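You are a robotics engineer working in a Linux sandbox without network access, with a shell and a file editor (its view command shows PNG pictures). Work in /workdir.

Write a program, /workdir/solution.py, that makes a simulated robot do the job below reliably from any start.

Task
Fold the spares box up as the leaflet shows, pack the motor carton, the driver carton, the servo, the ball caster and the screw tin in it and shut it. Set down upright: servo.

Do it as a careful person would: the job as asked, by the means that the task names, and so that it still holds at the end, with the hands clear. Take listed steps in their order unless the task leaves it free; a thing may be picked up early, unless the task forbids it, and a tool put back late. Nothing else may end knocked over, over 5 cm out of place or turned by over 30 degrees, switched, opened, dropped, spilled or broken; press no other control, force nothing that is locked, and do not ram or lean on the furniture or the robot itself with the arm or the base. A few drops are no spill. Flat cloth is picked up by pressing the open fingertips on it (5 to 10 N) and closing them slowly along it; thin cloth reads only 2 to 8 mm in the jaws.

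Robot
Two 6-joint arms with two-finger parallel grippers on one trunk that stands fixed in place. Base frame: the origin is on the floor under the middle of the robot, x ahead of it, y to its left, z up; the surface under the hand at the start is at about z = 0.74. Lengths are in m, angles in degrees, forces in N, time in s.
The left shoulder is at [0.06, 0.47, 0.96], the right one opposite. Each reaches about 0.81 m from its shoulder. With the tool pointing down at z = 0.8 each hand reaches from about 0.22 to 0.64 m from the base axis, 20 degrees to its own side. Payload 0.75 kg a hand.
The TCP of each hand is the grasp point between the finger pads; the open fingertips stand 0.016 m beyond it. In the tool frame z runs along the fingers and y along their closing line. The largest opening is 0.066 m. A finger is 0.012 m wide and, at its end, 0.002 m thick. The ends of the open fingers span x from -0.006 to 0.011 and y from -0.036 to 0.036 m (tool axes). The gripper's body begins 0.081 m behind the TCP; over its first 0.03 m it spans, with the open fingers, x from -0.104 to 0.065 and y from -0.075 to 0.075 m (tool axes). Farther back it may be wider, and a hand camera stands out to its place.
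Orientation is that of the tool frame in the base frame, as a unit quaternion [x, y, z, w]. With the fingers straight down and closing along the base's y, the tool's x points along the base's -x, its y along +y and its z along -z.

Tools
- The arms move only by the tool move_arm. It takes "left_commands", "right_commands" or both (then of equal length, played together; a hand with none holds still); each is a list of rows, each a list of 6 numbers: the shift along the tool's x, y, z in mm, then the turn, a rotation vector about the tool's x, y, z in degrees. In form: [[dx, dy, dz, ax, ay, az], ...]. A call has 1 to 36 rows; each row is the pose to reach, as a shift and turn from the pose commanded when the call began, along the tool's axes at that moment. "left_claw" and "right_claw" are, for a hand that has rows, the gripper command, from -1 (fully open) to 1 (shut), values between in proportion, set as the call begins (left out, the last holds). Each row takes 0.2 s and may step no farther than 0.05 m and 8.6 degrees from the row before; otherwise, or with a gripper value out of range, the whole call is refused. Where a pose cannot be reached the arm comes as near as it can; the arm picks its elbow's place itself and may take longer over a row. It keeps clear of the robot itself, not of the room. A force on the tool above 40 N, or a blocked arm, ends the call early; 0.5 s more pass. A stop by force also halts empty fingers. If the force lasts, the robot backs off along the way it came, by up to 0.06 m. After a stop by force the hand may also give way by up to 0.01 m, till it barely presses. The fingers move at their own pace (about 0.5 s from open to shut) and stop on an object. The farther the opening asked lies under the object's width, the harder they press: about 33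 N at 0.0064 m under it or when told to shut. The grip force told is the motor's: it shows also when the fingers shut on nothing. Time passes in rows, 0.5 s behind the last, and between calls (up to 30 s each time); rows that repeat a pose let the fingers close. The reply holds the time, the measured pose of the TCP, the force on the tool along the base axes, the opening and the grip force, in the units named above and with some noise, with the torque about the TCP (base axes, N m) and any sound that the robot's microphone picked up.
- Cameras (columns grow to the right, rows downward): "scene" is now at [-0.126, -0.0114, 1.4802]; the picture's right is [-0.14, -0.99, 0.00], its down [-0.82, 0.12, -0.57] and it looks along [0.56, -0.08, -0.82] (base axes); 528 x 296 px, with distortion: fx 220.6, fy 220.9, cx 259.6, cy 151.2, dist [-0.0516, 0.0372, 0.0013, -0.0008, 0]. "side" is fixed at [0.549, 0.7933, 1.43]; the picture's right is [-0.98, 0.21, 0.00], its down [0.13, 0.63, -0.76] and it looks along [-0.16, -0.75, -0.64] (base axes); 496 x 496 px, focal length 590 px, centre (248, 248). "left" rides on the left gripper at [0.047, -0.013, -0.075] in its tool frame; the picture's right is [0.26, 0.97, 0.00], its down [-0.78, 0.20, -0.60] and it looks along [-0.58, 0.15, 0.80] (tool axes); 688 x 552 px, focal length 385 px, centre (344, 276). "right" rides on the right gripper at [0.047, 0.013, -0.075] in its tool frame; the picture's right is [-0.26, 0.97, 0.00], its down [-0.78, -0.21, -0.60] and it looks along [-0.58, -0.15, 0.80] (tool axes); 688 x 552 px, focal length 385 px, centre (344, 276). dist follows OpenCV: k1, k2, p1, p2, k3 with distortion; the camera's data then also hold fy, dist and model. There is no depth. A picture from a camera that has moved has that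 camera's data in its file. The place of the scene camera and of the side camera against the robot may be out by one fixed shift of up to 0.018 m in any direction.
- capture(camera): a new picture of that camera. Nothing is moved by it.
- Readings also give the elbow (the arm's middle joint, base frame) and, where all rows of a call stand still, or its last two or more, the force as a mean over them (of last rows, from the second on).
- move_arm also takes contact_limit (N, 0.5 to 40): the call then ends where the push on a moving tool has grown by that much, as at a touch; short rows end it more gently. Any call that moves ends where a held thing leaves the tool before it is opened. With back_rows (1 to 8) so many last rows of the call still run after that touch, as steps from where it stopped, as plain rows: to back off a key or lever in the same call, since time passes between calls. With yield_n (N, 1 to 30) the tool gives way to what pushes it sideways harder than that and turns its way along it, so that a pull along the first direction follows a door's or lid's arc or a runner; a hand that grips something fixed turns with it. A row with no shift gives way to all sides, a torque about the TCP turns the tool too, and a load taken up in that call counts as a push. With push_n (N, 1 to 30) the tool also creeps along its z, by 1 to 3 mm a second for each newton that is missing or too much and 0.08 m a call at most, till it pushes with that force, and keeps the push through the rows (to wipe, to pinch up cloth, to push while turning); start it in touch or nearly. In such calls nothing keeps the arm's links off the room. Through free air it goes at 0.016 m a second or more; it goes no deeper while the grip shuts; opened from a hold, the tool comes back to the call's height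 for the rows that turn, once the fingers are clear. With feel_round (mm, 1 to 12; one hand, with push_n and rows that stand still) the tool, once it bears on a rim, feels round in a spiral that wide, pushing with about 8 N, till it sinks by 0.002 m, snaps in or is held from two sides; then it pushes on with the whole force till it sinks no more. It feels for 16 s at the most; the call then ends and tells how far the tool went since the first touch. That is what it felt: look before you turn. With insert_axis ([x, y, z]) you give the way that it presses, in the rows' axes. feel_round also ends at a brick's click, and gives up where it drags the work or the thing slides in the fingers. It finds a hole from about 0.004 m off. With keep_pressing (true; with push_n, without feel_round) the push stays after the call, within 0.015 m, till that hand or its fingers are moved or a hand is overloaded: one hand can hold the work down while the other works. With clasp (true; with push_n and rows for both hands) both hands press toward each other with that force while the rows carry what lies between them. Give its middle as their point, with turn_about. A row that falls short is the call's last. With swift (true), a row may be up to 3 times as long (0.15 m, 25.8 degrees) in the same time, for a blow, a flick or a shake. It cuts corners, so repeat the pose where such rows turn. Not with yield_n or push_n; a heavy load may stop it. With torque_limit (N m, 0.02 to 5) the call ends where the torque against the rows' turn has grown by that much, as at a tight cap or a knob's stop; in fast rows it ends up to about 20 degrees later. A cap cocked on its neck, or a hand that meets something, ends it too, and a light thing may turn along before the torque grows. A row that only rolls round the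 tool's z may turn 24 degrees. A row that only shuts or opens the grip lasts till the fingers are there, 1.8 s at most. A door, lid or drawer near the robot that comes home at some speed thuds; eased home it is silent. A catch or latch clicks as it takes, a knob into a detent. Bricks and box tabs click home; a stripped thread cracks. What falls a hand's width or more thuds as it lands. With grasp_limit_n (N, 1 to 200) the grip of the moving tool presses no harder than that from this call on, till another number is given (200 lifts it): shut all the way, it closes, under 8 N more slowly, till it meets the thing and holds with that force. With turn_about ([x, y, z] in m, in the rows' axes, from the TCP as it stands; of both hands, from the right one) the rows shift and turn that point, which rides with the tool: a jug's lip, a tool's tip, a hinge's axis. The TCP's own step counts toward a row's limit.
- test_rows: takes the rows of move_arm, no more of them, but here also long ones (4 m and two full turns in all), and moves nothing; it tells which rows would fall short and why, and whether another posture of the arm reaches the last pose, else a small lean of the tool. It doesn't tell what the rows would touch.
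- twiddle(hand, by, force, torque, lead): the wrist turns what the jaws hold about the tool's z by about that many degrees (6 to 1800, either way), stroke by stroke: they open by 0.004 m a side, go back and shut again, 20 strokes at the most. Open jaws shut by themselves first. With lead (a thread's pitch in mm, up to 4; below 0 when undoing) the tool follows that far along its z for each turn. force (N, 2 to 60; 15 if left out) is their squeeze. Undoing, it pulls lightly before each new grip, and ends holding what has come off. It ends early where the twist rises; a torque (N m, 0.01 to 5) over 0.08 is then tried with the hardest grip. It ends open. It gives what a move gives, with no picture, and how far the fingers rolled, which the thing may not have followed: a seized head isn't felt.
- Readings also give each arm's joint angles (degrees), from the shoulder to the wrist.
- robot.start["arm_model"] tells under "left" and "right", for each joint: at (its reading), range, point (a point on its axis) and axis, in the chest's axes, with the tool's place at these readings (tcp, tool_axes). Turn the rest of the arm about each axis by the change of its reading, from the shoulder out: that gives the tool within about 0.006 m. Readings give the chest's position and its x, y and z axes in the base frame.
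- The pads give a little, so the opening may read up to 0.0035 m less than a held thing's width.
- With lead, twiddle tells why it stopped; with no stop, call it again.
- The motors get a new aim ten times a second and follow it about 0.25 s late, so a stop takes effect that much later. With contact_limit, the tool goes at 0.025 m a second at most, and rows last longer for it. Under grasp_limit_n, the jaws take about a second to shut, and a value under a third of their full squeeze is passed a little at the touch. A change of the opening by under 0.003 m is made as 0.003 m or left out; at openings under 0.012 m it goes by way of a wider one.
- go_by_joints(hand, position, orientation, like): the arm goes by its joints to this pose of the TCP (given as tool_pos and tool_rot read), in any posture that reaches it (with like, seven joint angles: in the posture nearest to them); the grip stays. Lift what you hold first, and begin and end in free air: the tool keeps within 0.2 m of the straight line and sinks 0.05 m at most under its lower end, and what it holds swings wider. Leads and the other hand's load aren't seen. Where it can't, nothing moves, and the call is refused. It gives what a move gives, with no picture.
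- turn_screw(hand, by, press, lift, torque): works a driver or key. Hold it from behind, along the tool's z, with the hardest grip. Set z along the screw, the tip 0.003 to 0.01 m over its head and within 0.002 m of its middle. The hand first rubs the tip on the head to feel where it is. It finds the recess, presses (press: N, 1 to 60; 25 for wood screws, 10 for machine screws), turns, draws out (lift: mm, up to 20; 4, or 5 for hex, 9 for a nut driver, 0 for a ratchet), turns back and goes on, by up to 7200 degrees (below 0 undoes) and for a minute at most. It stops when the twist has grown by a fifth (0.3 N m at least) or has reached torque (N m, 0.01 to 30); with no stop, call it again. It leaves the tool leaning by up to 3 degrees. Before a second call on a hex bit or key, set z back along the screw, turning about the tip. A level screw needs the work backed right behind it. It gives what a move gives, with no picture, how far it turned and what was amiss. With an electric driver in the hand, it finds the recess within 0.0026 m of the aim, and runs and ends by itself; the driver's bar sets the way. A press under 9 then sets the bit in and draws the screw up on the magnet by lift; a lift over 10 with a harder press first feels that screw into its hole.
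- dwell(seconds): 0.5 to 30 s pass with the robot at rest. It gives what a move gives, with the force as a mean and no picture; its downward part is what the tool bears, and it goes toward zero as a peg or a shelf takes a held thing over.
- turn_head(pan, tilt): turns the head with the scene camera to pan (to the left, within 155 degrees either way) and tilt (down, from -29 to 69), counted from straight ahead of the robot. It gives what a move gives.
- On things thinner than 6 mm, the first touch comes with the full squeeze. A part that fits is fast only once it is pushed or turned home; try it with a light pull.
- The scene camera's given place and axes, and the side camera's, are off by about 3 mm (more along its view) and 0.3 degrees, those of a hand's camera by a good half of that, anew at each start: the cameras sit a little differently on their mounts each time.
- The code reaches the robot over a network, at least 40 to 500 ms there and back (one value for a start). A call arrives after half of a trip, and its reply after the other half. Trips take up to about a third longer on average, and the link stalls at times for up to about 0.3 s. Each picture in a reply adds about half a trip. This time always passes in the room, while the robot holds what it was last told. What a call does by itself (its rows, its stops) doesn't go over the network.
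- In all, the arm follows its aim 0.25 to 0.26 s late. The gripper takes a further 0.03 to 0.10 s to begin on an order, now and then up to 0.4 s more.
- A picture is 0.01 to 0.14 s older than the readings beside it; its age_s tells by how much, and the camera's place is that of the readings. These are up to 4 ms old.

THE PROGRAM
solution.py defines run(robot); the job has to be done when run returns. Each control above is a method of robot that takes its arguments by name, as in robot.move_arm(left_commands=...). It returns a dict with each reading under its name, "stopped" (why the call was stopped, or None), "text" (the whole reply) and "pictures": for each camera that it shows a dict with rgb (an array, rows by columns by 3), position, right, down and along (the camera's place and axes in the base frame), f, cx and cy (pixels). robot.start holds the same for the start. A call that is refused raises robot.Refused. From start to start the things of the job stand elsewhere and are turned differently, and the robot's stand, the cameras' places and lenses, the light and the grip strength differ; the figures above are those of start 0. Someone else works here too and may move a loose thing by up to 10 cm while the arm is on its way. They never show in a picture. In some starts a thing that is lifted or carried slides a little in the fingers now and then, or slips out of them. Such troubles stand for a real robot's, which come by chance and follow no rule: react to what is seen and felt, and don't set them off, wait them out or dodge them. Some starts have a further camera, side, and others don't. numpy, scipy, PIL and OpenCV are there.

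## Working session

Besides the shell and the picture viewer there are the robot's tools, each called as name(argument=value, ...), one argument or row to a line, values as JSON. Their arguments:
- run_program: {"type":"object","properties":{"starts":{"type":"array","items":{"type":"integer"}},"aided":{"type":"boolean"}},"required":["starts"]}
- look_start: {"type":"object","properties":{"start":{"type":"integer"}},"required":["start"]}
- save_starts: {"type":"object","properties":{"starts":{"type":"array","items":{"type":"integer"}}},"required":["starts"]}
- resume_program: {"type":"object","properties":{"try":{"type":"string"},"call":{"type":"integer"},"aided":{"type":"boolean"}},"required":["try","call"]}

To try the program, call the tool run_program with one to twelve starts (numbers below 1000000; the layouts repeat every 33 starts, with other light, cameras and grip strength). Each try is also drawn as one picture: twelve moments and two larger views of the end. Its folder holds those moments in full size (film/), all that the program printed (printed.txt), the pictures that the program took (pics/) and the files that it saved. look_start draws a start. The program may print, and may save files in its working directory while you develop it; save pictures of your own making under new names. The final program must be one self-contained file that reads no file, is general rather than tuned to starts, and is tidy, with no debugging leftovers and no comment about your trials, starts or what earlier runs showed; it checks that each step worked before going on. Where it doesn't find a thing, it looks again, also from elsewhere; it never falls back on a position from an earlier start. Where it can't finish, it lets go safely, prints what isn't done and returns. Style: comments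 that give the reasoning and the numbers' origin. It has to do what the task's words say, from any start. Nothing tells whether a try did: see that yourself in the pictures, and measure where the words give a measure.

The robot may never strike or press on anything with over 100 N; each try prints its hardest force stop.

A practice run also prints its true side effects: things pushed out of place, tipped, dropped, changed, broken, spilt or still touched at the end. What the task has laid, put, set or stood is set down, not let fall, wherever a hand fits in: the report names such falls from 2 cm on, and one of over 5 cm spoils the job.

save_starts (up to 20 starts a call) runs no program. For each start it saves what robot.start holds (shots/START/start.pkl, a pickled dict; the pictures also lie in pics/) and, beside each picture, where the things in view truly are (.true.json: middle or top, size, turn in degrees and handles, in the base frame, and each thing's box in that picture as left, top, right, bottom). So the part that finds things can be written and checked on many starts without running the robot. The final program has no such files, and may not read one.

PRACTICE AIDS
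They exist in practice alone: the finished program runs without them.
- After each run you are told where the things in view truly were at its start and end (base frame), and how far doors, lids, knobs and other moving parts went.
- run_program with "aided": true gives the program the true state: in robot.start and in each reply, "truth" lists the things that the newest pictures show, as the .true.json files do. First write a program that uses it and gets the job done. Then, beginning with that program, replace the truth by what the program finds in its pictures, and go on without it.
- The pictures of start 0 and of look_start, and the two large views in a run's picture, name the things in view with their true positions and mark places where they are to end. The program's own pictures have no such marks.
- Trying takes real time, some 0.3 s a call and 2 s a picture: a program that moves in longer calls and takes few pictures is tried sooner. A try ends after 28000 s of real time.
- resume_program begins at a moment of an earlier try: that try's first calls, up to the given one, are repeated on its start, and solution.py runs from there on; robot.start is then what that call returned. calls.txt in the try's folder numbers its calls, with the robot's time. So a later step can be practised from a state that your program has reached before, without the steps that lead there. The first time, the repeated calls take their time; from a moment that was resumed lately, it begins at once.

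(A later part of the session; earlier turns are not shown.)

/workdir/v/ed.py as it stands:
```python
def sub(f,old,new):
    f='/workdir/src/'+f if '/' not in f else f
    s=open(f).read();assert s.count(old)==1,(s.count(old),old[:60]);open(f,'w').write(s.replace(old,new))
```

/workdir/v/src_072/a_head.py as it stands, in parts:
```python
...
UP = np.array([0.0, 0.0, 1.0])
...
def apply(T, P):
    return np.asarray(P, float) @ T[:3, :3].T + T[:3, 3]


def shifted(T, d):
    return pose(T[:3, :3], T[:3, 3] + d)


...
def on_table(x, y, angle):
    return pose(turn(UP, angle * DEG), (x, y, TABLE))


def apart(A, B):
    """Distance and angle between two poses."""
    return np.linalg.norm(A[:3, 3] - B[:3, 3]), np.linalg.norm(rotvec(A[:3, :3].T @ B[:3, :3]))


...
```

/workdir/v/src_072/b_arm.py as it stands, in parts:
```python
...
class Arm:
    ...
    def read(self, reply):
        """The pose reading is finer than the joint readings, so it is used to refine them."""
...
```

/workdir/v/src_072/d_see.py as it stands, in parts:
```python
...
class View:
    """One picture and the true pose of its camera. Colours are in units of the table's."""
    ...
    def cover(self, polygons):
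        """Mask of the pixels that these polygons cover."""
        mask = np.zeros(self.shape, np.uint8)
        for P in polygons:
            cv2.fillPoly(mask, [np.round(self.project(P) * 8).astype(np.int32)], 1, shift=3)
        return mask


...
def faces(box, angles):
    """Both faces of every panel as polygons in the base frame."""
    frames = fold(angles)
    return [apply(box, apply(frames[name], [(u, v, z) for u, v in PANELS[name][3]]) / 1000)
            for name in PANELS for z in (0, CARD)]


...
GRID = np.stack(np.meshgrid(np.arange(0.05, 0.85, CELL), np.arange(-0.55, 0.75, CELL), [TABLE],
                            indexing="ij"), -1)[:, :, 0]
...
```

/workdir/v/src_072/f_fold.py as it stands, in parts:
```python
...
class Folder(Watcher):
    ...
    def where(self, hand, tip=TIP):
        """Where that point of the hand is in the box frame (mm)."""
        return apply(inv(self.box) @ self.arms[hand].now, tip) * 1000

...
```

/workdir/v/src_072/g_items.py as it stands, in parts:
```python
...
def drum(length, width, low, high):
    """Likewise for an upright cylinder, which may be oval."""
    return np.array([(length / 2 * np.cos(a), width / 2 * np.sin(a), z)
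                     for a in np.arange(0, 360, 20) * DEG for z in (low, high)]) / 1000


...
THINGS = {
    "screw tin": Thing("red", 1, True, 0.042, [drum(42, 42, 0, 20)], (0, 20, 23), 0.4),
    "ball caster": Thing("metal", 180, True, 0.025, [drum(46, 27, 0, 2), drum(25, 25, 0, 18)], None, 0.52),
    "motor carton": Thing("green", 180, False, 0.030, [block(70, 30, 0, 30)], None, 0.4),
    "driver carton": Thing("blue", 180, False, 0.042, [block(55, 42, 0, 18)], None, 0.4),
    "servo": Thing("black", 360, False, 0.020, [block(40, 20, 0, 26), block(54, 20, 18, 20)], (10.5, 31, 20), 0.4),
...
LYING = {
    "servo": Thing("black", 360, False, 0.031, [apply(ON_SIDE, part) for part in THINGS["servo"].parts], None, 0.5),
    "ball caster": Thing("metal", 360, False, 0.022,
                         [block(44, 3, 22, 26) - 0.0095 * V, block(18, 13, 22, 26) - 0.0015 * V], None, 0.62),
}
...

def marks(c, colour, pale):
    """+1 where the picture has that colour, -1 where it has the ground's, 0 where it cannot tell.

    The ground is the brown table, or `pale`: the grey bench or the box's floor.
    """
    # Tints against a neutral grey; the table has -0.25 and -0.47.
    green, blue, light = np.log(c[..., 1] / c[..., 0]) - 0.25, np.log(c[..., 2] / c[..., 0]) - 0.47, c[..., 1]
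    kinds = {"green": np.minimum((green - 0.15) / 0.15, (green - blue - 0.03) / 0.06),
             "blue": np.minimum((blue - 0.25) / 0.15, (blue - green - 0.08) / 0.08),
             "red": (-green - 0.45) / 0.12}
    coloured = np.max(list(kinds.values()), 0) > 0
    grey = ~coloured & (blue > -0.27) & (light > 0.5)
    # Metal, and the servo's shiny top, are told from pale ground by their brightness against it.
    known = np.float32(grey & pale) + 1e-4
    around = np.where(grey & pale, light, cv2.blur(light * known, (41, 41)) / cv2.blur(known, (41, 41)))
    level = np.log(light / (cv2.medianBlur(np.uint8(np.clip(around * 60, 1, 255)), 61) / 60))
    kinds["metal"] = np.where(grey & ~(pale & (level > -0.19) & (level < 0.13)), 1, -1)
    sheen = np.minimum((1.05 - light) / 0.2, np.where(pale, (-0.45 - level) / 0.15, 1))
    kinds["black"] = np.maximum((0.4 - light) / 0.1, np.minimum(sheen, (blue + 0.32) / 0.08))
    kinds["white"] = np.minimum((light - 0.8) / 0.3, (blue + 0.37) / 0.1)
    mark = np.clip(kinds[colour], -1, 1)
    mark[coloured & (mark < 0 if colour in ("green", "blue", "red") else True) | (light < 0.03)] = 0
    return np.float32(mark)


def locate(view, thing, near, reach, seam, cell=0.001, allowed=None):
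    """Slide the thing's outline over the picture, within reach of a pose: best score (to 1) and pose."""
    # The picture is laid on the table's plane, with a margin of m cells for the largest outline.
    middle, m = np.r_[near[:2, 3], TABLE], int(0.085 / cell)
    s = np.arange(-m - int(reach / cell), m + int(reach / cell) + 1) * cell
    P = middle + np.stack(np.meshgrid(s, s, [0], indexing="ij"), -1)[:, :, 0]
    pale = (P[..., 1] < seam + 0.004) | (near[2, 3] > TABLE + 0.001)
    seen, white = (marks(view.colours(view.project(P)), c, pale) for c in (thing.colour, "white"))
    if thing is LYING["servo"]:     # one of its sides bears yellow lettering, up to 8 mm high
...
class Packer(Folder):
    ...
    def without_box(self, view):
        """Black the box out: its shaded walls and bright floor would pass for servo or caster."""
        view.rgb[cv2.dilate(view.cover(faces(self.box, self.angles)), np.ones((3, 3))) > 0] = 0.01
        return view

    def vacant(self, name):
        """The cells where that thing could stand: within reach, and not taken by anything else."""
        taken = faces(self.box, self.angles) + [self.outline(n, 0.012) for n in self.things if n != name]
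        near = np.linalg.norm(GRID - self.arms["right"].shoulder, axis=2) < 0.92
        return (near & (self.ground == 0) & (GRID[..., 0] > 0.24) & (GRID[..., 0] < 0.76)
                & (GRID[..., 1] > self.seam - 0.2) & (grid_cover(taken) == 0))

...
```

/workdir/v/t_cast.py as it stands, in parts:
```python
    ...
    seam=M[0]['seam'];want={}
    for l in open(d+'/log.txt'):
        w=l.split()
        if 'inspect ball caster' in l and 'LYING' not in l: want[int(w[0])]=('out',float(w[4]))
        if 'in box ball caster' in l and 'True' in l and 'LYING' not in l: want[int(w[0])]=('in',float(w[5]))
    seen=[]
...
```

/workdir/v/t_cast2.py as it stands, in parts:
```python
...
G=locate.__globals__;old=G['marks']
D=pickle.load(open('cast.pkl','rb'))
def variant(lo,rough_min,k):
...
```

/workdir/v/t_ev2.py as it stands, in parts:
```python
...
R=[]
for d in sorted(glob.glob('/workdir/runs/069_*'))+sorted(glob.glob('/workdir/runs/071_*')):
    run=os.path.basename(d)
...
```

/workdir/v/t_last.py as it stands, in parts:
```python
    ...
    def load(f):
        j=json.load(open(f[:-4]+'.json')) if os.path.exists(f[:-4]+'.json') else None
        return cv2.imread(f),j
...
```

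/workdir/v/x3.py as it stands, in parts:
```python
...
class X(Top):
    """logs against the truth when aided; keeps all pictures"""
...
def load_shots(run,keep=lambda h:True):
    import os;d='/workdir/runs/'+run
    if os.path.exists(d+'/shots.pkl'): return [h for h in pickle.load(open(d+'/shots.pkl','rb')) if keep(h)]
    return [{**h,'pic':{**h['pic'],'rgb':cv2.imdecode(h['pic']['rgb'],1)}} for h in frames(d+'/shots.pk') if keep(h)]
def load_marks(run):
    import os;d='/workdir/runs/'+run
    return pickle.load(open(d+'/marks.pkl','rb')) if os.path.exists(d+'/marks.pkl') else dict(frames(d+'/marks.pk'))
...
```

```bash
cd /workdir/v; cat > e.py <<'EOF'
from ed import sub
sub('g_items.py','''    # Metal, and the servo's shiny top, are told from pale ground by their brightness against it.
''','''    # Metal, and the servo's shiny top, are told from pale ground by their brightness against it.
    # Where metal is dark, it differs from a shadow by its sharp reflections.
''')
sub('g_items.py','''    kinds["metal"] = np.where(grey & ~(pale & (level > -0.19) & (level < 0.13)), 1, -1)
''','''    contrast = cv2.morphologyEx(np.log(around), cv2.MORPH_GRADIENT, np.ones((5, 5)))
    kinds["metal"] = np.where(grey & (~pale | (level > 0.13) | (contrast > 0.35)), 1, -1)
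''')
EOF
python e.py; cat > t_cast3.py <<'EOF'
"""wide views: rank of the true caster, old and new marks"""
from x3 import *
import glob,os,re
G=locate.__globals__;new=G['marks']
src=open('/workdir/v/src_072/g_items.py').read();ns=dict(G);exec(src[src.index('def marks'):src.index('def locate')],ns);old=ns['marks']
for d in sorted(glob.glob('/workdir/runs/069_*'))+sorted(glob.glob('/workdir/runs/072_*'))+sorted(glob.glob('/workdir/runs/071_*')):
    run=os.path.basename(d);M=list(load_marks(run).values())[0];e=X.__new__(X);e.__dict__.update(M)
    n=[int(l.split()[0]) for l in open(d+'/log.txt') if 'find screw tin' in l][0]
    n2=[int(l.split()[0]) for l in open(d+'/log.txt') if 'MARK 4' in l or 'MARK 3' in l][0]
    o=run
    for s in (load_shots(run,lambda h:h['cam']=='scene' and n-1<=h['n']<=n)[-1],load_shots(run,lambda h:h['cam']=='scene' and n2<=h['n']<=n2+6)[0]):
      e.box,e.angles=s['box'],s['angles'];v=e.without_box(View(s['pic'],s['camera']))
      e.shapes=dict(THINGS);e.things={k:on_table(*apply(s['gauge'],s['things'][k]['centre'])[:2],s['things'][k]['yaw']) for k in THINGS}
      c=e.things['ball caster'];o+='  || %s'%('bench' if c[1,3]<e.seam+0.01 else 'table')
      for m in (old,new):
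        G['marks']=m;al=e.vacant('ball caster')
        t=locate(v,THINGS['ball caster'],c,0.012,e.seam,0.003,al)
        f=locate(v,THINGS['ball caster'],on_table(.48,-.12,0),0.3,e.seam,0.003,al&(np.linalg.norm(GRID-c[:3,3],axis=2)>0.04))
        o+=' | %.2f(%d) f%.2f'%(t[0],1000*apart(t[1],c)[0],f[0])
    print(o,flush=True)
EOF
time python t_cast3.py
```

```text
069_start141  || table | 0.75(3) f0.67 | 0.75(3) f0.66  || bench | 0.24(15) f0.52 | 0.36(13) f0.50
069_start142  || table | 0.88(3) f0.58 | 0.88(3) f0.57  || table | 0.89(4) f0.57 | 0.89(4) f0.56
069_start143  || table | 0.90(0) f0.62 | 0.90(0) f0.63  || bench | 0.20(13) f0.56 | 0.41(0) f0.53
069_start144  || bench | 0.57(12) f0.69 | 0.66(6) f0.57  || bench | 0.56(12) f0.65 | 0.67(6) f0.57
069_start145  || table | 0.85(4) f0.65 | 0.85(4) f0.63  || table | 0.85(4) f0.65 | 0.85(4) f0.66
069_start146  || table | 0.87(3) f0.66 | 0.87(3) f0.72  || table | 0.86(3) f0.64 | 0.86(3) f0.68
069_start147  || table | 0.78(0) f0.65 | 0.78(0) f0.51  || table | 0.76(0) f0.66 | 0.76(0) f0.52
069_start148  || table | 0.87(3) f0.66 | 0.87(3) f0.57  || table | 0.87(3) f0.67 | 0.87(3) f0.57
069_start149  || table | 0.91(3) f0.70 | 0.91(3) f0.63  || table | 0.90(3) f0.67 | 0.90(3) f0.65
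069_start150  || table | 0.75(3) f0.70 | 0.75(3) f0.56  || table | 0.68(8) f0.63 | 0.68(8) f0.49
069_start154  || table | 0.81(0) f0.70 | 0.81(0) f0.68  || table | 0.81(0) f0.74 | 0.81(0) f0.75
069_start197  || table | 0.83(3) f0.42 | 0.83(3) f0.51  || table | 0.83(3) f0.39 | 0.83(3) f0.50
072_start127  || table | 0.78(3) f0.67 | 0.78(3) f0.73  || table | 0.78(3) f0.68 | 0.78(3) f0.75
072_start130  || table | 0.87(3) f0.64 | 0.87(3) f0.54  || table | 0.58(4) f0.65 | 0.58(4) f0.62
072_start132  || table | 0.92(4) f0.66 | 0.92(4) f0.69  || table | 0.70(6) f0.68 | 0.72(6) f0.67
072_start134  || table | 0.76(0) f0.52 | 0.76(0) f0.61  || table | 0.79(0) f0.56 | 0.79(0) f0.67
072_start136  || table | 0.90(0) f0.58 | 0.90(0) f0.67  || table | 0.84(3) f0.57 | 0.84(3) f0.64
072_start137  || table | 0.81(3) f0.67 | 0.81(3) f0.69  || table | 0.74(6) f0.64 | 0.71(3) f0.60
072_start158  || table | 0.81(3) f0.64 | 0.69(6) f0.60  || table | 0.79(3) f0.64 | 0.68(6) f0.59
072_start163  || table | 0.84(3) f0.66 | 0.84(3) f0.56  || table | 0.56(6) f0.68 | 0.55(9) f0.61
071_start155  || table | 0.89(0) f0.69 | 0.89(0) f0.60  || table | 0.88(0) f0.67 | 0.88(0) f0.56
071_start156  || bench | 0.51(8) f0.59 | 0.55(6) f0.45  || bench | 0.52(8) f0.62 | 0.55(6) f0.48
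071_start157  || table | 0.74(3) f0.74 | 0.74(3) f0.60  || table | 0.73(4) f0.69 | 0.73(4) f0.64
071_start158  || table | 0.84(3) f0.64 | 0.70(4) f0.60  || table | 0.80(3) f0.64 | 0.70(4) f0.58
071_start159  || table | 0.91(3) f0.70 | 0.91(3) f0.70  || table | 0.92(3) f0.70 | 0.92(3) f0.67
071_start160  || table | 0.72(3) f0.61 | 0.72(3) f0.64  || table | 0.72(3) f0.52 | 0.72(3) f0.60
071_start161  || table | 0.88(3) f0.58 | 0.88(3) f0.60  || table | 0.69(6) f0.54 | 0.69(6) f0.54
071_start162  || table | 0.75(6) f0.63 | 0.75(6) f0.64  || table | 0.72(6) f0.64 | 0.72(6) f0.66
071_start163  || table | 0.85(0) f0.66 | 0.85(0) f0.55  || table | 0.57(6) f0.68 | 0.57(9) f0.60
071_start165  || table | 0.88(4) f0.66 | 0.88(4) f0.67  || table | 0.70(6) f0.70 | 0.75(6) f0.69
071_start166  || table | 0.89(4) f0.55 | 0.89(4) f0.56  || table | 0.87(4) f0.62 | 0.87(4) f0.61
071_start167  || table | 0.87(0) f0.60 | 0.87(0) f0.67  || table | 0.85(0) f0.62 | 0.85(0) f0.72
real	0m9.001s
user	0m7.886s
sys	0m0.957s
```

```bash
cd /workdir/v; cat > t_cast4.py <<'EOF'
from x3 import *
import glob,os
G=locate.__globals__;new=G['marks']
src=open('/workdir/v/src_072/g_items.py').read();ns=dict(G);exec(src[src.index('def marks'):src.index('def locate')],ns);old=ns['marks']
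for d in sorted(glob.glob('/workdir/runs/071_*')):
    run=os.path.basename(d);seam=list(load_marks(run).values())[0]['seam']
    want={int(l.split()[0]):'in box' in l for l in open(d+'/log.txt') if ('inspect ball caster' in l or 'in box ball' in l) and 'LYING' in l}
    k=sorted(want);k=k[:1]+[n for n in k if want[n]][:1]+[n for n in k if want[n]][-1:]
    for s in load_shots(run,lambda h:h['cam']=='right' and h['n'] in k):
        v=View(s['pic'],s['camera']);t=s['things']['ball caster'];c=apply(s['gauge'],t['centre']);near=shifted(on_table(*c[:2],0),UP*0.003*want[s['n']])
        o='%s:%d t%s in%d'%(run,s['n'],t.get('tilt'),want[s['n']])
        for m in (old,new):
            G['marks']=m;a=locate(v,THINGS['ball caster'],near,0.02,seam);b=locate(v,LYING['ball caster'],near,0.02,seam)
            o+=' | up %.2f ly %.2f (%d)'%(a[0],b[0],1000*np.linalg.norm(b[1][:2,3]-c[:2]))
        print(o,flush=True)
G['marks']=new
D=pickle.load(open('cast.pkl','rb'));R={}
for d in D:
    if d['true'] and d['sc']>(0.8 if d['kind']=='out' else 0.46) and d['n']%3: continue
    v=View({**d['pic'],'rgb':cv2.imdecode(d['png'],1)},d['camera'])
    if d['kind']=='out': v.rgb[cv2.dilate(v.cover(faces(d['box'],d['angles'])),np.ones((3,3)))>0]=0.01
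    r=0.03 if d['kind']=='out' else 0.015
    sc,T=locate(v,THINGS['ball caster'],d['near'],r,d['seam']);ly=locate(v,LYING['ball caster'],d['near'],r,d['seam'])[0]
    for k,x in (('up',sc),('ly',ly),('ly-up',ly-sc)): R.setdefault((d['kind'],bool(d['true']),k),[]).append(x)
    if not d['true'] and max(sc,ly)>0.48: print('false',d['run'],d['n'],round(sc,2),round(ly,2),(1000*(d['c']-d['near'][:3,3])).round())
for k in sorted(R): print(k,len(R[k]),np.percentile(R[k],[0,10,50,90,100]).round(2))
EOF
time python t_cast4.py
```

```text
071_start155:676 t93 in0 | up 0.53 ly 0.81 (2) | up 0.53 ly 0.81 (2)
071_start156:632 t93 in0 | up 0.38 ly 0.63 (3) | up 0.38 ly 0.63 (3)
071_start157:691 t93 in0 | up 0.51 ly 0.84 (2) | up 0.51 ly 0.84 (2)
071_start160:624 t92 in0 | up 0.41 ly 0.73 (4) | up 0.41 ly 0.73 (4)
071_start165:643 t93 in0 | up 0.42 ly 0.75 (3) | up 0.42 ly 0.75 (3)
071_start166:606 t92 in0 | up 0.39 ly 0.70 (4) | up 0.39 ly 0.70 (4)
071_start167:653 t93 in0 | up 0.47 ly 0.79 (2) | up 0.47 ly 0.79 (2)
false 063_start136 141 0.29 0.48 [ 39. -32.  11.]
false 063_start139 701 0.68 0.69 [-130.   84.   13.]
false 063_start139 783 0.66 0.68 [-131.   84.   13.]
false 063_start139 934 0.33 0.5 [-215.  264.   13.]
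('in', False, 'ly') 4 [0.06 0.08 0.14 0.16 0.17]
('in', False, 'ly-up') 4 [0.06 0.08 0.13 0.14 0.14]
('in', False, 'up') 4 [0.   0.   0.   0.03 0.05]
('in', True, 'ly') 64 [0.43 0.46 0.51 0.58 0.64]
('in', True, 'ly-up') 64 [-0.15 -0.12 -0.03  0.05  0.1 ]
('in', True, 'up') 64 [0.42 0.47 0.55 0.62 0.71]
('out', False, 'ly') 39 [0.   0.16 0.35 0.46 0.69]
('out', False, 'ly-up') 39 [-0.11 -0.03  0.06  0.18  0.21]
('out', False, 'up') 39 [0.   0.14 0.27 0.39 0.68]
('out', True, 'ly') 51 [0.53 0.57 0.62 0.64 0.66]
('out', True, 'ly-up') 51 [-0.3  -0.29 -0.24 -0.17 -0.1 ]
('out', True, 'up') 51 [0.71 0.77 0.85 0.92 0.93]
real	0m47.162s
user	0m47.062s
sys	0m0.276s
```

```bash
cd /workdir/v; cat > e.py <<'EOF'
from ed import sub
sub('g_items.py','drum(25, 25, 0, 18)], None, 0.52),','drum(25, 25, 0, 18)], None, 0.58),')
EOF
python e.py; python lint.py | grep -v "unused .* in "; cd ..; cp v/harness.py solution.py
```

```text
2294 lines; 0 over 120
never read set()
```

run_program(
  starts=[1005,1006,1007,1008,1009,1010,1011,1012,1013,1014,1015,1016],
  aided=true,
)

```text
start 1005: the program ran to its end; ended at 1504 s after 799 calls; force stops 0; side effects: none; picture: runs/074_start1005/film.png
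truly, at the start (base frame, m): spares box middle [0.398, 0.004, 0.741], turned 11.0 degrees; motor carton middle [0.591, -0.226, 0.755], turned -20.0 degrees; spares box inside top [0.398, 0.006, 0.743], turned 11.0 degrees; driver carton middle [0.447, -0.222, 0.749], turned -128.0 degrees; servo middle [0.388, -0.228, 0.755], turned -94.0 degrees; ball caster middle [0.555, -0.151, 0.751], turned -4.0 degrees; screw tin middle [0.309, -0.207, 0.75], turned -152.0 degrees; spares box back wall middle [0.38, 0.102, 0.741], turned to -0.0 degrees (shut 90.0, open 0.0); spares box left back ear middle [0.268, 0.08, 0.741], turned to 0.0 degrees (shut 90.0, open 0.0); spares box left side middle [0.286, -0.017, 0.741], turned to 0.0 degrees (shut 90.0, open 0.0); spares box lid middle [0.363, 0.194, 0.741], turned to 0.0 degrees (shut 90.0, open 0.0); spares box right back ear middle [0.492, 0.123, 0.741], turned to 0.0 degrees (shut 90.0, open 0.0); spares box front wall middle [0.417, -0.093, 0.741], turned to -0.0 degrees (shut 90.0, open 0.0); spares box left lid wing middle [0.26, 0.178, 0.741], turned to 0.0 degrees (shut 90.0, open 0.0); spares box right side middle [0.511, 0.026, 0.741], turned to 0.0 degrees (shut 90.0, open 0.0); spares box left front ear middle [0.305, -0.117, 0.741], turned to -0.0 degrees (shut 90.0, open 0.0)
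truly, at the end (base frame, m): green plug middle [0.281, -0.465, 0.746], turned -90.0 degrees; green lead middle [0.405, -0.467, 0.743]; yellow plug middle [0.281, -0.42, 0.746], turned -90.0 degrees; yellow lead middle [0.405, -0.422, 0.743]; orange plug middle [0.281, -0.375, 0.746], turned -90.0 degrees; orange lead middle [0.405, -0.377, 0.743]; red plug middle [0.281, -0.33, 0.746], turned -90.0 degrees; red lead middle [0.405, -0.332, 0.743]; green plug middle [0.529, -0.465, 0.746], turned -90.0 degrees; orange t-shirt middle [0.483, 0.69, 0.77], its own corners (two of the hem, then the upper outer ends) [[0.406, 0.71, 0.742], [0.472, 0.661, 0.745], [0.471, 0.604, 0.741], [0.428, 0.779, 0.741]], the middle of its top edge [0.582, 0.665, 0.749], 18% lying open; yellow plug middle [0.529, -0.42, 0.746], turned -90.0 degrees; orange plug middle [0.529, -0.375, 0.746], turned -90.0 degrees; red plug middle [0.529, -0.33, 0.746], turned -90.0 degrees; wiring chart middle [0.689, -0.675, 0.873], turned -90.0 degrees
truly, parts that move: spares box back wall turns from 90 (shut) to 0 (open) degrees: -0 at the start, -1.4 to 90.6 on the way, 87.2 at the end; spares box left back ear turns from 90 (shut) to 0 (open) degrees: 0 at the start, 0 to 142.4 on the way, 89.4 at the end; spares box left side turns from 90 (shut) to 0 (open) degrees: 0 at the start, -0.1 to 130.6 on the way, 88.7 at the end; spares box lid turns from 90 (shut) to 0 (open) degrees: 0 at the start, -3.5 to 93.4 on the way, 93.4 at the end; spares box right back ear turns from 90 (shut) to 0 (open) degrees: 0 at the start, 0 to 141.9 on the way, 89.4 at the end; spares box front wall turns from 90 (shut) to 0 (open) degrees: -0 at the start, -1.8 to 91.4 on the way, 89.5 at the end; spares box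 left lid wing turns from 90 (shut) to 0 (open) degrees: 0 at the start, -0.3 to 144.1 on the way, 87.5 at the end; spares box right side turns from 90 (shut) to 0 (open) degrees: 0 at the start, 0 to 131.2 on the way, 89.2 at the end

start 1006: the program ran to its end; ended at 1380 s after 752 calls; force stops 0; side effects: none; picture: runs/074_start1006/film.png
truly, at the start (base frame, m): spares box middle [0.384, 0.081, 0.741], turned -4.0 degrees; motor carton middle [0.387, -0.274, 0.755], turned 4.0 degrees; spares box inside top [0.384, 0.082, 0.743], turned -4.0 degrees; driver carton middle [0.444, -0.165, 0.749], turned 89.0 degrees; servo middle [0.556, -0.188, 0.755], turned -146.0 degrees; ball caster middle [0.373, -0.206, 0.751], turned -133.0 degrees; screw tin middle [0.332, -0.137, 0.75], turned -13.0 degrees; red plug middle [0.281, -0.33, 0.746], turned -90.0 degrees; red lead middle [0.405, -0.332, 0.743]; orange plug middle [0.281, -0.375, 0.746], turned -90.0 degrees; orange lead middle [0.405, -0.377, 0.743]; yellow plug middle [0.281, -0.42, 0.746], turned -90.0 degrees; yellow lead middle [0.405, -0.422, 0.743]; red plug middle [0.529, -0.33, 0.746], turned -90.0 degrees; green plug middle [0.281, -0.465, 0.746], turned -90.0 degrees; spares box front wall middle [0.377, -0.018, 0.741], turned to -0.0 degrees (shut 90.0, open 0.0)
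truly, at the end (base frame, m): green plug middle [0.281, -0.465, 0.746], turned -90.0 degrees; green lead middle [0.405, -0.467, 0.743]; yellow plug middle [0.281, -0.42, 0.746], turned -90.0 degrees; yellow lead middle [0.405, -0.422, 0.743]; orange plug middle [0.281, -0.375, 0.746], turned -90.0 degrees; orange lead middle [0.405, -0.377, 0.743]; red plug middle [0.281, -0.33, 0.746], turned -90.0 degrees; red lead middle [0.405, -0.332, 0.743]; green plug middle [0.529, -0.465, 0.746], turned -90.0 degrees; orange t-shirt middle [0.483, 0.69, 0.77], its own corners (two of the hem, then the upper outer ends) [[0.406, 0.711, 0.742], [0.472, 0.661, 0.745], [0.471, 0.604, 0.741], [0.428, 0.779, 0.741]], the middle of its top edge [0.582, 0.665, 0.749], 18% lying open; yellow plug middle [0.529, -0.42, 0.746], turned -90.0 degrees; orange plug middle [0.529, -0.375, 0.746], turned -90.0 degrees; red plug middle [0.529, -0.33, 0.746], turned -90.0 degrees; wiring chart middle [0.689, -0.675, 0.873], turned -90.0 degrees
truly, parts that move: spares box front wall turns from 90 (shut) to 0 (open) degrees: -0 at the start, -1.1 to 90.9 on the way, 89.5 at the end; spares box lid flap turns from 90 (shut) to 0 (open) degrees: 0 at the start, -14.7 to 105 on the way, 84.6 at the end; spares box back wall turns from 90 (shut) to 0 (open) degrees: -0 at the start, -4.2 to 90.6 on the way, 87.2 at the end; spares box lid turns from 90 (shut) to 0 (open) degrees: 0 at the start, -2.4 to 93.4 on the way, 93.4 at the end; spares box left back ear turns from 90 (shut) to 0 (open) degrees: 0 at the start, 0 to 142.5 on the way, 89.6 at the end; spares box left lid wing turns from 90 (shut) to 0 (open) degrees: 0 at the start, -0.1 to 145.3 on the way, 87.5 at the end; spares box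 left side turns from 90 (shut) to 0 (open) degrees: 0 at the start, -0.1 to 130.9 on the way, 88.7 at the end; spares box right back ear turns from 90 (shut) to 0 (open) degrees: 0 at the start, 0 to 142.9 on the way, 89.6 at the end

start 1007: the program ran to its end; ended at 1490 s after 819 calls; force stops 0; side effects: none; picture: runs/074_start1007/film.png
truly, at the start (base frame, m): spares box middle [0.392, 0.031, 0.741], turned -25.0 degrees; motor carton middle [0.637, -0.259, 0.755], turned -148.0 degrees; spares box inside top [0.393, 0.033, 0.743], turned -25.0 degrees; driver carton middle [0.546, -0.162, 0.749], turned -147.0 degrees; servo middle [0.298, -0.144, 0.755], turned 78.0 degrees; ball caster middle [0.29, -0.229, 0.751], turned 145.0 degrees; screw tin middle [0.372, -0.251, 0.75], turned -174.0 degrees; spares box left side middle [0.288, 0.079, 0.741], turned to 0.0 degrees (shut 90.0, open 0.0); spares box front wall middle [0.351, -0.059, 0.741], turned to -0.0 degrees (shut 90.0, open 0.0); spares box wall top middle [0.34, -0.082, 0.741], turned to -0.0 degrees (shut 90.0, open 0.0); spares box back wall middle [0.433, 0.122, 0.741], turned to -0.0 degrees (shut 90.0, open 0.0); spares box left front ear middle [0.246, -0.014, 0.741], turned to -0.0 degrees (shut 90.0, open 0.0); spares box left back ear middle [0.329, 0.169, 0.741], turned to 0.0 degrees (shut 90.0, open 0.0); spares box inner wall middle [0.329, -0.106, 0.741], turned to 0.0 degrees (shut 90.0, open 0.0); red plug middle [0.331, -0.33, 0.746], turned -90.0 degrees; spares box right side middle [0.496, -0.016, 0.741], turned to 0.0 degrees (shut 90.0, open 0.0)
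truly, at the end (base frame, m): green plug middle [0.331, -0.465, 0.746], turned -90.0 degrees; yellow plug middle [0.331, -0.42, 0.746], turned -90.0 degrees; orange plug middle [0.331, -0.375, 0.746], turned -90.0 degrees; green lead middle [0.455, -0.467, 0.743]; yellow lead middle [0.455, -0.422, 0.743]; red plug middle [0.331, -0.33, 0.746], turned -90.0 degrees; orange lead middle [0.455, -0.377, 0.743]; red lead middle [0.455, -0.332, 0.743]; orange t-shirt middle [0.533, 0.69, 0.77], its own corners (two of the hem, then the upper outer ends) [[0.456, 0.71, 0.742], [0.522, 0.661, 0.745], [0.521, 0.604, 0.741], [0.478, 0.779, 0.741]], the middle of its top edge [0.632, 0.665, 0.749], 18% lying open; green plug middle [0.579, -0.465, 0.746], turned -90.0 degrees; yellow plug middle [0.579, -0.42, 0.746], turned -90.0 degrees; orange plug middle [0.579, -0.375, 0.746], turned -90.0 degrees; red plug middle [0.579, -0.33, 0.746], turned -90.0 degrees
truly, parts that move: spares box left side turns from 90 (shut) to 0 (open) degrees: 0 at the start, -0.1 to 131.5 on the way, 88.7 at the end; spares box front wall turns from 90 (shut) to 0 (open) degrees: -0 at the start, -1.2 to 90.8 on the way, 89.4 at the end; spares box wall top turns from 90 (shut) to 0 (open) degrees: -0 at the start, -0.1 to 97.9 on the way, 85.1 at the end; spares box back wall turns from 90 (shut) to 0 (open) degrees: -0 at the start, -1.6 to 90.6 on the way, 87.2 at the end; spares box left front ear turns from 90 (shut) to 0 (open) degrees: -0 at the start, -1.4 to 140.8 on the way, 89.6 at the end; spares box left back ear turns from 90 (shut) to 0 (open) degrees: 0 at the start, 0 to 141.8 on the way, 89.5 at the end; spares box inner wall turns from 90 (shut) to 0 (open) degrees: 0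 at the start, -0.1 to 109.6 on the way, 95.4 at the end; spares box right side turns from 90 (shut) to 0 (open) degrees: 0 at the start, -0.1 to 130.7 on the way, 89.2 at the end
beginning the step anew: the screw tin has been moved

start 1008: the program ran to its end; ended at 1526 s after 858 calls; force stops 0; side effects: none; picture: runs/074_start1008/film.png
truly, at the start (base frame, m): spares box middle [0.361, 0.179, 0.741], turned -15.0 degrees; motor carton middle [0.62, -0.043, 0.755], turned 139.0 degrees; spares box inside top [0.361, 0.181, 0.743], turned -15.0 degrees; driver carton middle [0.498, -0.17, 0.749], turned -142.0 degrees; servo middle [0.476, -0.04, 0.755], turned -92.0 degrees; ball caster middle [0.348, -0.122, 0.751], turned 136.0 degrees; screw tin middle [0.268, -0.06, 0.75], turned 48.0 degrees; spares box back wall middle [0.387, 0.275, 0.741], turned to -0.0 degrees (shut 90.0, open 0.0); spares box right side middle [0.471, 0.149, 0.741], turned to 0.0 degrees (shut 90.0, open 0.0); spares box left side middle [0.251, 0.209, 0.741], turned to 0.0 degrees (shut 90.0, open 0.0); spares box front wall middle [0.335, 0.083, 0.741], turned to -0.0 degrees (shut 90.0, open 0.0); spares box right back ear middle [0.497, 0.244, 0.741], turned to 0.0 degrees (shut 90.0, open 0.0); spares box left back ear middle [0.277, 0.304, 0.741], turned to 0.0 degrees (shut 90.0, open 0.0); spares box wall top middle [0.328, 0.058, 0.741], turned to -0.0 degrees (shut 90.0, open 0.0); spares box inner wall middle [0.321, 0.034, 0.741], turned to 0.0 degrees (shut 90.0, open 0.0); red plug middle [0.281, -0.23, 0.746], turned -90.0 degrees
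truly, at the end (base frame, m): green plug middle [0.281, -0.365, 0.746], turned -90.0 degrees; green lead middle [0.405, -0.367, 0.743]; yellow plug middle [0.281, -0.32, 0.746], turned -90.0 degrees; yellow lead middle [0.405, -0.322, 0.743]; orange plug middle [0.281, -0.275, 0.746], turned -90.0 degrees; orange lead middle [0.405, -0.277, 0.743]; green plug middle [0.529, -0.365, 0.746], turned -90.0 degrees; yellow plug middle [0.529, -0.32, 0.746], turned -90.0 degrees; red plug middle [0.281, -0.23, 0.746], turned -90.0 degrees; red lead middle [0.405, -0.232, 0.743]; wiring chart middle [0.689, -0.575, 0.873], turned -90.0 degrees; orange plug middle [0.529, -0.275, 0.746], turned -90.0 degrees; orange t-shirt middle [0.483, 0.79, 0.77], its own corners (two of the hem, then the upper outer ends) [[0.405, 0.811, 0.742], [0.472, 0.761, 0.745], [0.471, 0.704, 0.741], [0.428, 0.879, 0.741]], the middle of its top edge [0.582, 0.765, 0.749], 18% lying open; red plug middle [0.529, -0.23, 0.746], turned -90.0 degrees
truly, parts that move: spares box back wall turns from 90 (shut) to 0 (open) degrees: -0 at the start, -5.9 to 90.5 on the way, 87.2 at the end; spares box right side turns from 90 (shut) to 0 (open) degrees: 0 at the start, -0.1 to 130.9 on the way, 89.2 at the end; spares box left side turns from 90 (shut) to 0 (open) degrees: 0 at the start, -0.3 to 130.8 on the way, 88.8 at the end; spares box front wall turns from 90 (shut) to 0 (open) degrees: -0 at the start, -0.3 to 90.8 on the way, 89.4 at the end; spares box right back ear turns from 90 (shut) to 0 (open) degrees: 0 at the start, 0 to 142.1 on the way, 89.4 at the end; spares box left back ear turns from 90 (shut) to 0 (open) degrees: 0 at the start, 0 to 143 on the way, 89.4 at the end; spares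 box wall top turns from 90 (shut) to 0 (open) degrees: -0 at the start, -0.2 to 97.5 on the way, 85.6 at the end; spares box inner wall turns from 90 (shut) to 0 (open) degrees: 0 at the start, 0 to 109.4 on the way, 94.9 at the end

start 1009: the program ran to its end; ended at 2141 s after 1270 calls; force stops 0; side effects: none; picture: runs/074_start1009/film.png
truly, at the start (base frame, m): spares box middle [0.426, 0.165, 0.741], turned 8.0 degrees; motor carton middle [0.581, -0.086, 0.755], turned -58.0 degrees; spares box inside top [0.426, 0.167, 0.743], turned 8.0 degrees; driver carton middle [0.472, -0.176, 0.749], turned 147.0 degrees; servo middle [0.413, -0.071, 0.755], turned -164.0 degrees; ball caster middle [0.348, -0.119, 0.751], turned -99.0 degrees; screw tin middle [0.269, -0.057, 0.75], turned 94.0 degrees; spares box left side middle [0.313, 0.15, 0.741], turned to 0.0 degrees (shut 90.0, open 0.0); spares box back wall middle [0.413, 0.264, 0.741], turned to -0.0 degrees (shut 90.0, open 0.0); spares box left back ear middle [0.3, 0.248, 0.741], turned to 0.0 degrees (shut 90.0, open 0.0); red plug middle [0.281, -0.23, 0.746], turned -90.0 degrees; red lead middle [0.405, -0.232, 0.743]; orange plug middle [0.281, -0.275, 0.746], turned -90.0 degrees; spares box front wall middle [0.439, 0.067, 0.741], turned to -0.0 degrees (shut 90.0, open 0.0); spares box left front ear middle [0.327, 0.049, 0.741], turned to -0.0 degrees (shut 90.0, open 0.0); spares box lid middle [0.4, 0.357, 0.741], turned to 0.0 degrees (shut 90.0, open 0.0)
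truly, at the end (base frame, m): spares box middle [0.365, 0.04, 0.741], turned 0.0 degrees; motor carton middle [0.417, 0.047, 0.758], turned 90.0 degrees; spares box inside top [0.365, 0.041, 0.743], turned 0.0 degrees; driver carton middle [0.319, 0.015, 0.752], turned -90.0 degrees; servo middle [0.369, 0.006, 0.753], turned -90.0 degrees; ball caster middle [0.372, 0.08, 0.754], turned -121.0 degrees; screw tin middle [0.318, 0.078, 0.753], turned 107.0 degrees; spares box lid flap middle [0.365, 0.266, 0.871], turned to 60.6 degrees (shut 90.0, open 0.0); green plug middle [0.281, -0.365, 0.746], turned -90.0 degrees; green lead middle [0.405, -0.367, 0.743]; yellow plug middle [0.281, -0.32, 0.746], turned -90.0 degrees; yellow lead middle [0.405, -0.322, 0.743]; orange plug middle [0.281, -0.275, 0.746], turned -90.0 degrees; spares box lid middle [0.365, 0.21, 0.81], turned to 0.1 degrees (shut 90.0, open 0.0); green plug middle [0.529, -0.365, 0.746], turned -90.0 degrees; spares box left lid wing middle [0.278, 0.203, 0.826], turned to 87.8 degrees (shut 90.0, open 0.0)
truly, parts that move: spares box left side turns from 90 (shut) to 0 (open) degrees: 0 at the start, -0.3 to 131.1 on the way, 88.8 at the end; spares box back wall turns from 90 (shut) to 0 (open) degrees: -0 at the start, -4.4 to 83.5 on the way, 36.2 at the end; spares box left back ear turns from 90 (shut) to 0 (open) degrees: 0 at the start, 0 to 142.2 on the way, 84.1 at the end; spares box front wall turns from 90 (shut) to 0 (open) degrees: -0 at the start, -1.5 to 90.9 on the way, 89.4 at the end; spares box left front ear turns from 90 (shut) to 0 (open) degrees: -0 at the start, -0.9 to 140.8 on the way, 89.6 at the end; spares box lid turns from 90 (shut) to 0 (open) degrees: 0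 at the start, -0.5 to 3.5 on the way, 0.1 at the end; spares box lid flap turns from 90 (shut) to 0 (open) degrees: 0 at the start, -16.3 to 105 on the way, 60.6 at the end; spares box left lid wing turns from 90 (shut) to 0 (open) degrees: 0 at the start, 0 to 147.1 on the way, 87.8 at the end
beginning the step anew: the motor carton is not between the fingers
beginning the step anew: stopped in row 6 (right hand): the held thing left the tool; the commanded pose is now the measured one

start 1010: the program ran to its end; ended at 1422 s after 797 calls; force stops 0; side effects: none; picture: runs/074_start1010/film.png
truly, at the start (base frame, m): spares box middle [0.472, 0.04, 0.741], turned -3.0 degrees; motor carton middle [0.562, -0.169, 0.755], turned -73.0 degrees; spares box inside top [0.472, 0.042, 0.743], turned -3.0 degrees; driver carton middle [0.668, -0.192, 0.749], turned 0.0 degrees; servo middle [0.439, -0.186, 0.755], turned -21.0 degrees; ball caster middle [0.37, -0.187, 0.751], turned -179.0 degrees; screw tin middle [0.3, -0.182, 0.75], turned -163.0 degrees; spares box left side middle [0.358, 0.046, 0.741], turned to 0.0 degrees (shut 90.0, open 0.0); spares box left front ear middle [0.353, -0.055, 0.741], turned to -0.0 degrees (shut 90.0, open 0.0); spares box left back ear middle [0.363, 0.145, 0.741], turned to 0.0 degrees (shut 90.0, open 0.0); spares box front wall middle [0.467, -0.059, 0.741], turned to -0.0 degrees (shut 90.0, open 0.0); spares box back wall middle [0.477, 0.14, 0.741], turned to -0.0 degrees (shut 90.0, open 0.0); spares box wall top middle [0.466, -0.085, 0.741], turned to -0.0 degrees (shut 90.0, open 0.0); red plug middle [0.331, -0.28, 0.746], turned -90.0 degrees; spares box inner wall middle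 [0.464, -0.11, 0.741], turned to 0.0 degrees (shut 90.0, open 0.0); orange plug middle [0.331, -0.325, 0.746], turned -90.0 degrees
truly, at the end (base frame, m): green plug middle [0.331, -0.415, 0.746], turned -90.0 degrees; yellow plug middle [0.331, -0.37, 0.746], turned -90.0 degrees; green lead middle [0.455, -0.417, 0.743]; orange plug middle [0.331, -0.325, 0.746], turned -90.0 degrees; yellow lead middle [0.455, -0.372, 0.743]; orange lead middle [0.455, -0.327, 0.743]; red plug middle [0.331, -0.28, 0.746], turned -90.0 degrees; red lead middle [0.455, -0.282, 0.743]; green plug middle [0.579, -0.415, 0.746], turned -90.0 degrees; yellow plug middle [0.579, -0.37, 0.746], turned -90.0 degrees; orange t-shirt middle [0.533, 0.74, 0.77], its own corners (two of the hem, then the upper outer ends) [[0.455, 0.761, 0.742], [0.522, 0.711, 0.745], [0.521, 0.654, 0.741], [0.478, 0.829, 0.741]], the middle of its top edge [0.632, 0.715, 0.749], 18% lying open; orange plug middle [0.579, -0.325, 0.746], turned -90.0 degrees; red plug middle [0.579, -0.28, 0.746], turned -90.0 degrees
truly, parts that move: spares box left side turns from 90 (shut) to 0 (open) degrees: 0 at the start, -0.1 to 130.7 on the way, 88.6 at the end; spares box left front ear turns from 90 (shut) to 0 (open) degrees: -0 at the start, -1.4 to 141 on the way, 89.6 at the end; spares box left back ear turns from 90 (shut) to 0 (open) degrees: 0 at the start, 0 to 142 on the way, 89.5 at the end; spares box front wall turns from 90 (shut) to 0 (open) degrees: -0 at the start, -0.7 to 90.9 on the way, 89.4 at the end; spares box back wall turns from 90 (shut) to 0 (open) degrees: -0 at the start, -3.5 to 90.6 on the way, 87.2 at the end; spares box wall top turns from 90 (shut) to 0 (open) degrees: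 -0 at the start, -0.1 to 96.4 on the way, 84.5 at the end; spares box inner wall turns from 90 (shut) to 0 (open) degrees: 0 at the start, 0 to 110 on the way, 96 at the end; spares box lid flap turns from 90 (shut) to 0 (open) degrees: 0 at the start, -13.6 to 105 on the way, 85.4 at the end
beginning the step anew: stopped in row 9 (right hand): the held thing left the tool; the commanded pose is now the measured one

start 1011: the program ran to its end; ended at 1578 s after 821 calls; force stops 0; side effects: none; picture: runs/074_start1011/film.png
truly, at the start (base frame, m): spares box middle [0.366, 0.163, 0.741], turned -14.0 degrees; motor carton middle [0.488, -0.143, 0.755], turned 28.0 degrees; spares box inside top [0.367, 0.165, 0.743], turned -14.0 degrees; driver carton middle [0.544, -0.03, 0.749], turned -86.0 degrees; servo middle [0.455, -0.064, 0.755], turned -120.0 degrees; ball caster middle [0.373, -0.092, 0.751], turned 85.0 degrees; screw tin middle [0.292, -0.085, 0.75], turned -32.0 degrees; spares box back wall middle [0.39, 0.259, 0.741], turned to -0.0 degrees (shut 90.0, open 0.0); spares box right side middle [0.477, 0.136, 0.741], turned to 0.0 degrees (shut 90.0, open 0.0); spares box front wall middle [0.343, 0.066, 0.741], turned to -0.0 degrees (shut 90.0, open 0.0); spares box left side middle [0.255, 0.19, 0.741], turned to 0.0 degrees (shut 90.0, open 0.0); spares box right back ear middle [0.5, 0.232, 0.741], turned to 0.0 degrees (shut 90.0, open 0.0); spares box wall top middle [0.336, 0.041, 0.741], turned to -0.0 degrees (shut 90.0, open 0.0); spares box right front ear middle [0.453, 0.037, 0.741], turned to -0.0 degrees (shut 90.0, open 0.0); spares box inner wall middle [0.33, 0.017, 0.741], turned to 0.0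 degrees (shut 90.0, open 0.0); spares box left back ear middle [0.279, 0.286, 0.741], turned to 0.0 degrees (shut 90.0, open 0.0)
truly, at the end (base frame, m): green plug middle [0.281, -0.365, 0.746], turned -90.0 degrees; green lead middle [0.405, -0.367, 0.743]; yellow plug middle [0.281, -0.32, 0.746], turned -90.0 degrees; yellow lead middle [0.405, -0.322, 0.743]; orange plug middle [0.281, -0.275, 0.746], turned -90.0 degrees; orange lead middle [0.405, -0.277, 0.743]; green plug middle [0.529, -0.365, 0.746], turned -90.0 degrees; yellow plug middle [0.529, -0.32, 0.746], turned -90.0 degrees; red plug middle [0.281, -0.23, 0.746], turned -90.0 degrees; red lead middle [0.405, -0.232, 0.743]; orange plug middle [0.529, -0.275, 0.746], turned -90.0 degrees; wiring chart middle [0.689, -0.575, 0.873], turned -90.0 degrees; orange t-shirt middle [0.483, 0.79, 0.77], its own corners (two of the hem, then the upper outer ends) [[0.406, 0.81, 0.742], [0.472, 0.761, 0.745], [0.471, 0.704, 0.741], [0.428, 0.879, 0.741]], the middle of its top edge [0.582, 0.765, 0.749], 18% lying open; red plug middle [0.529, -0.23, 0.746], turned -90.0 degrees
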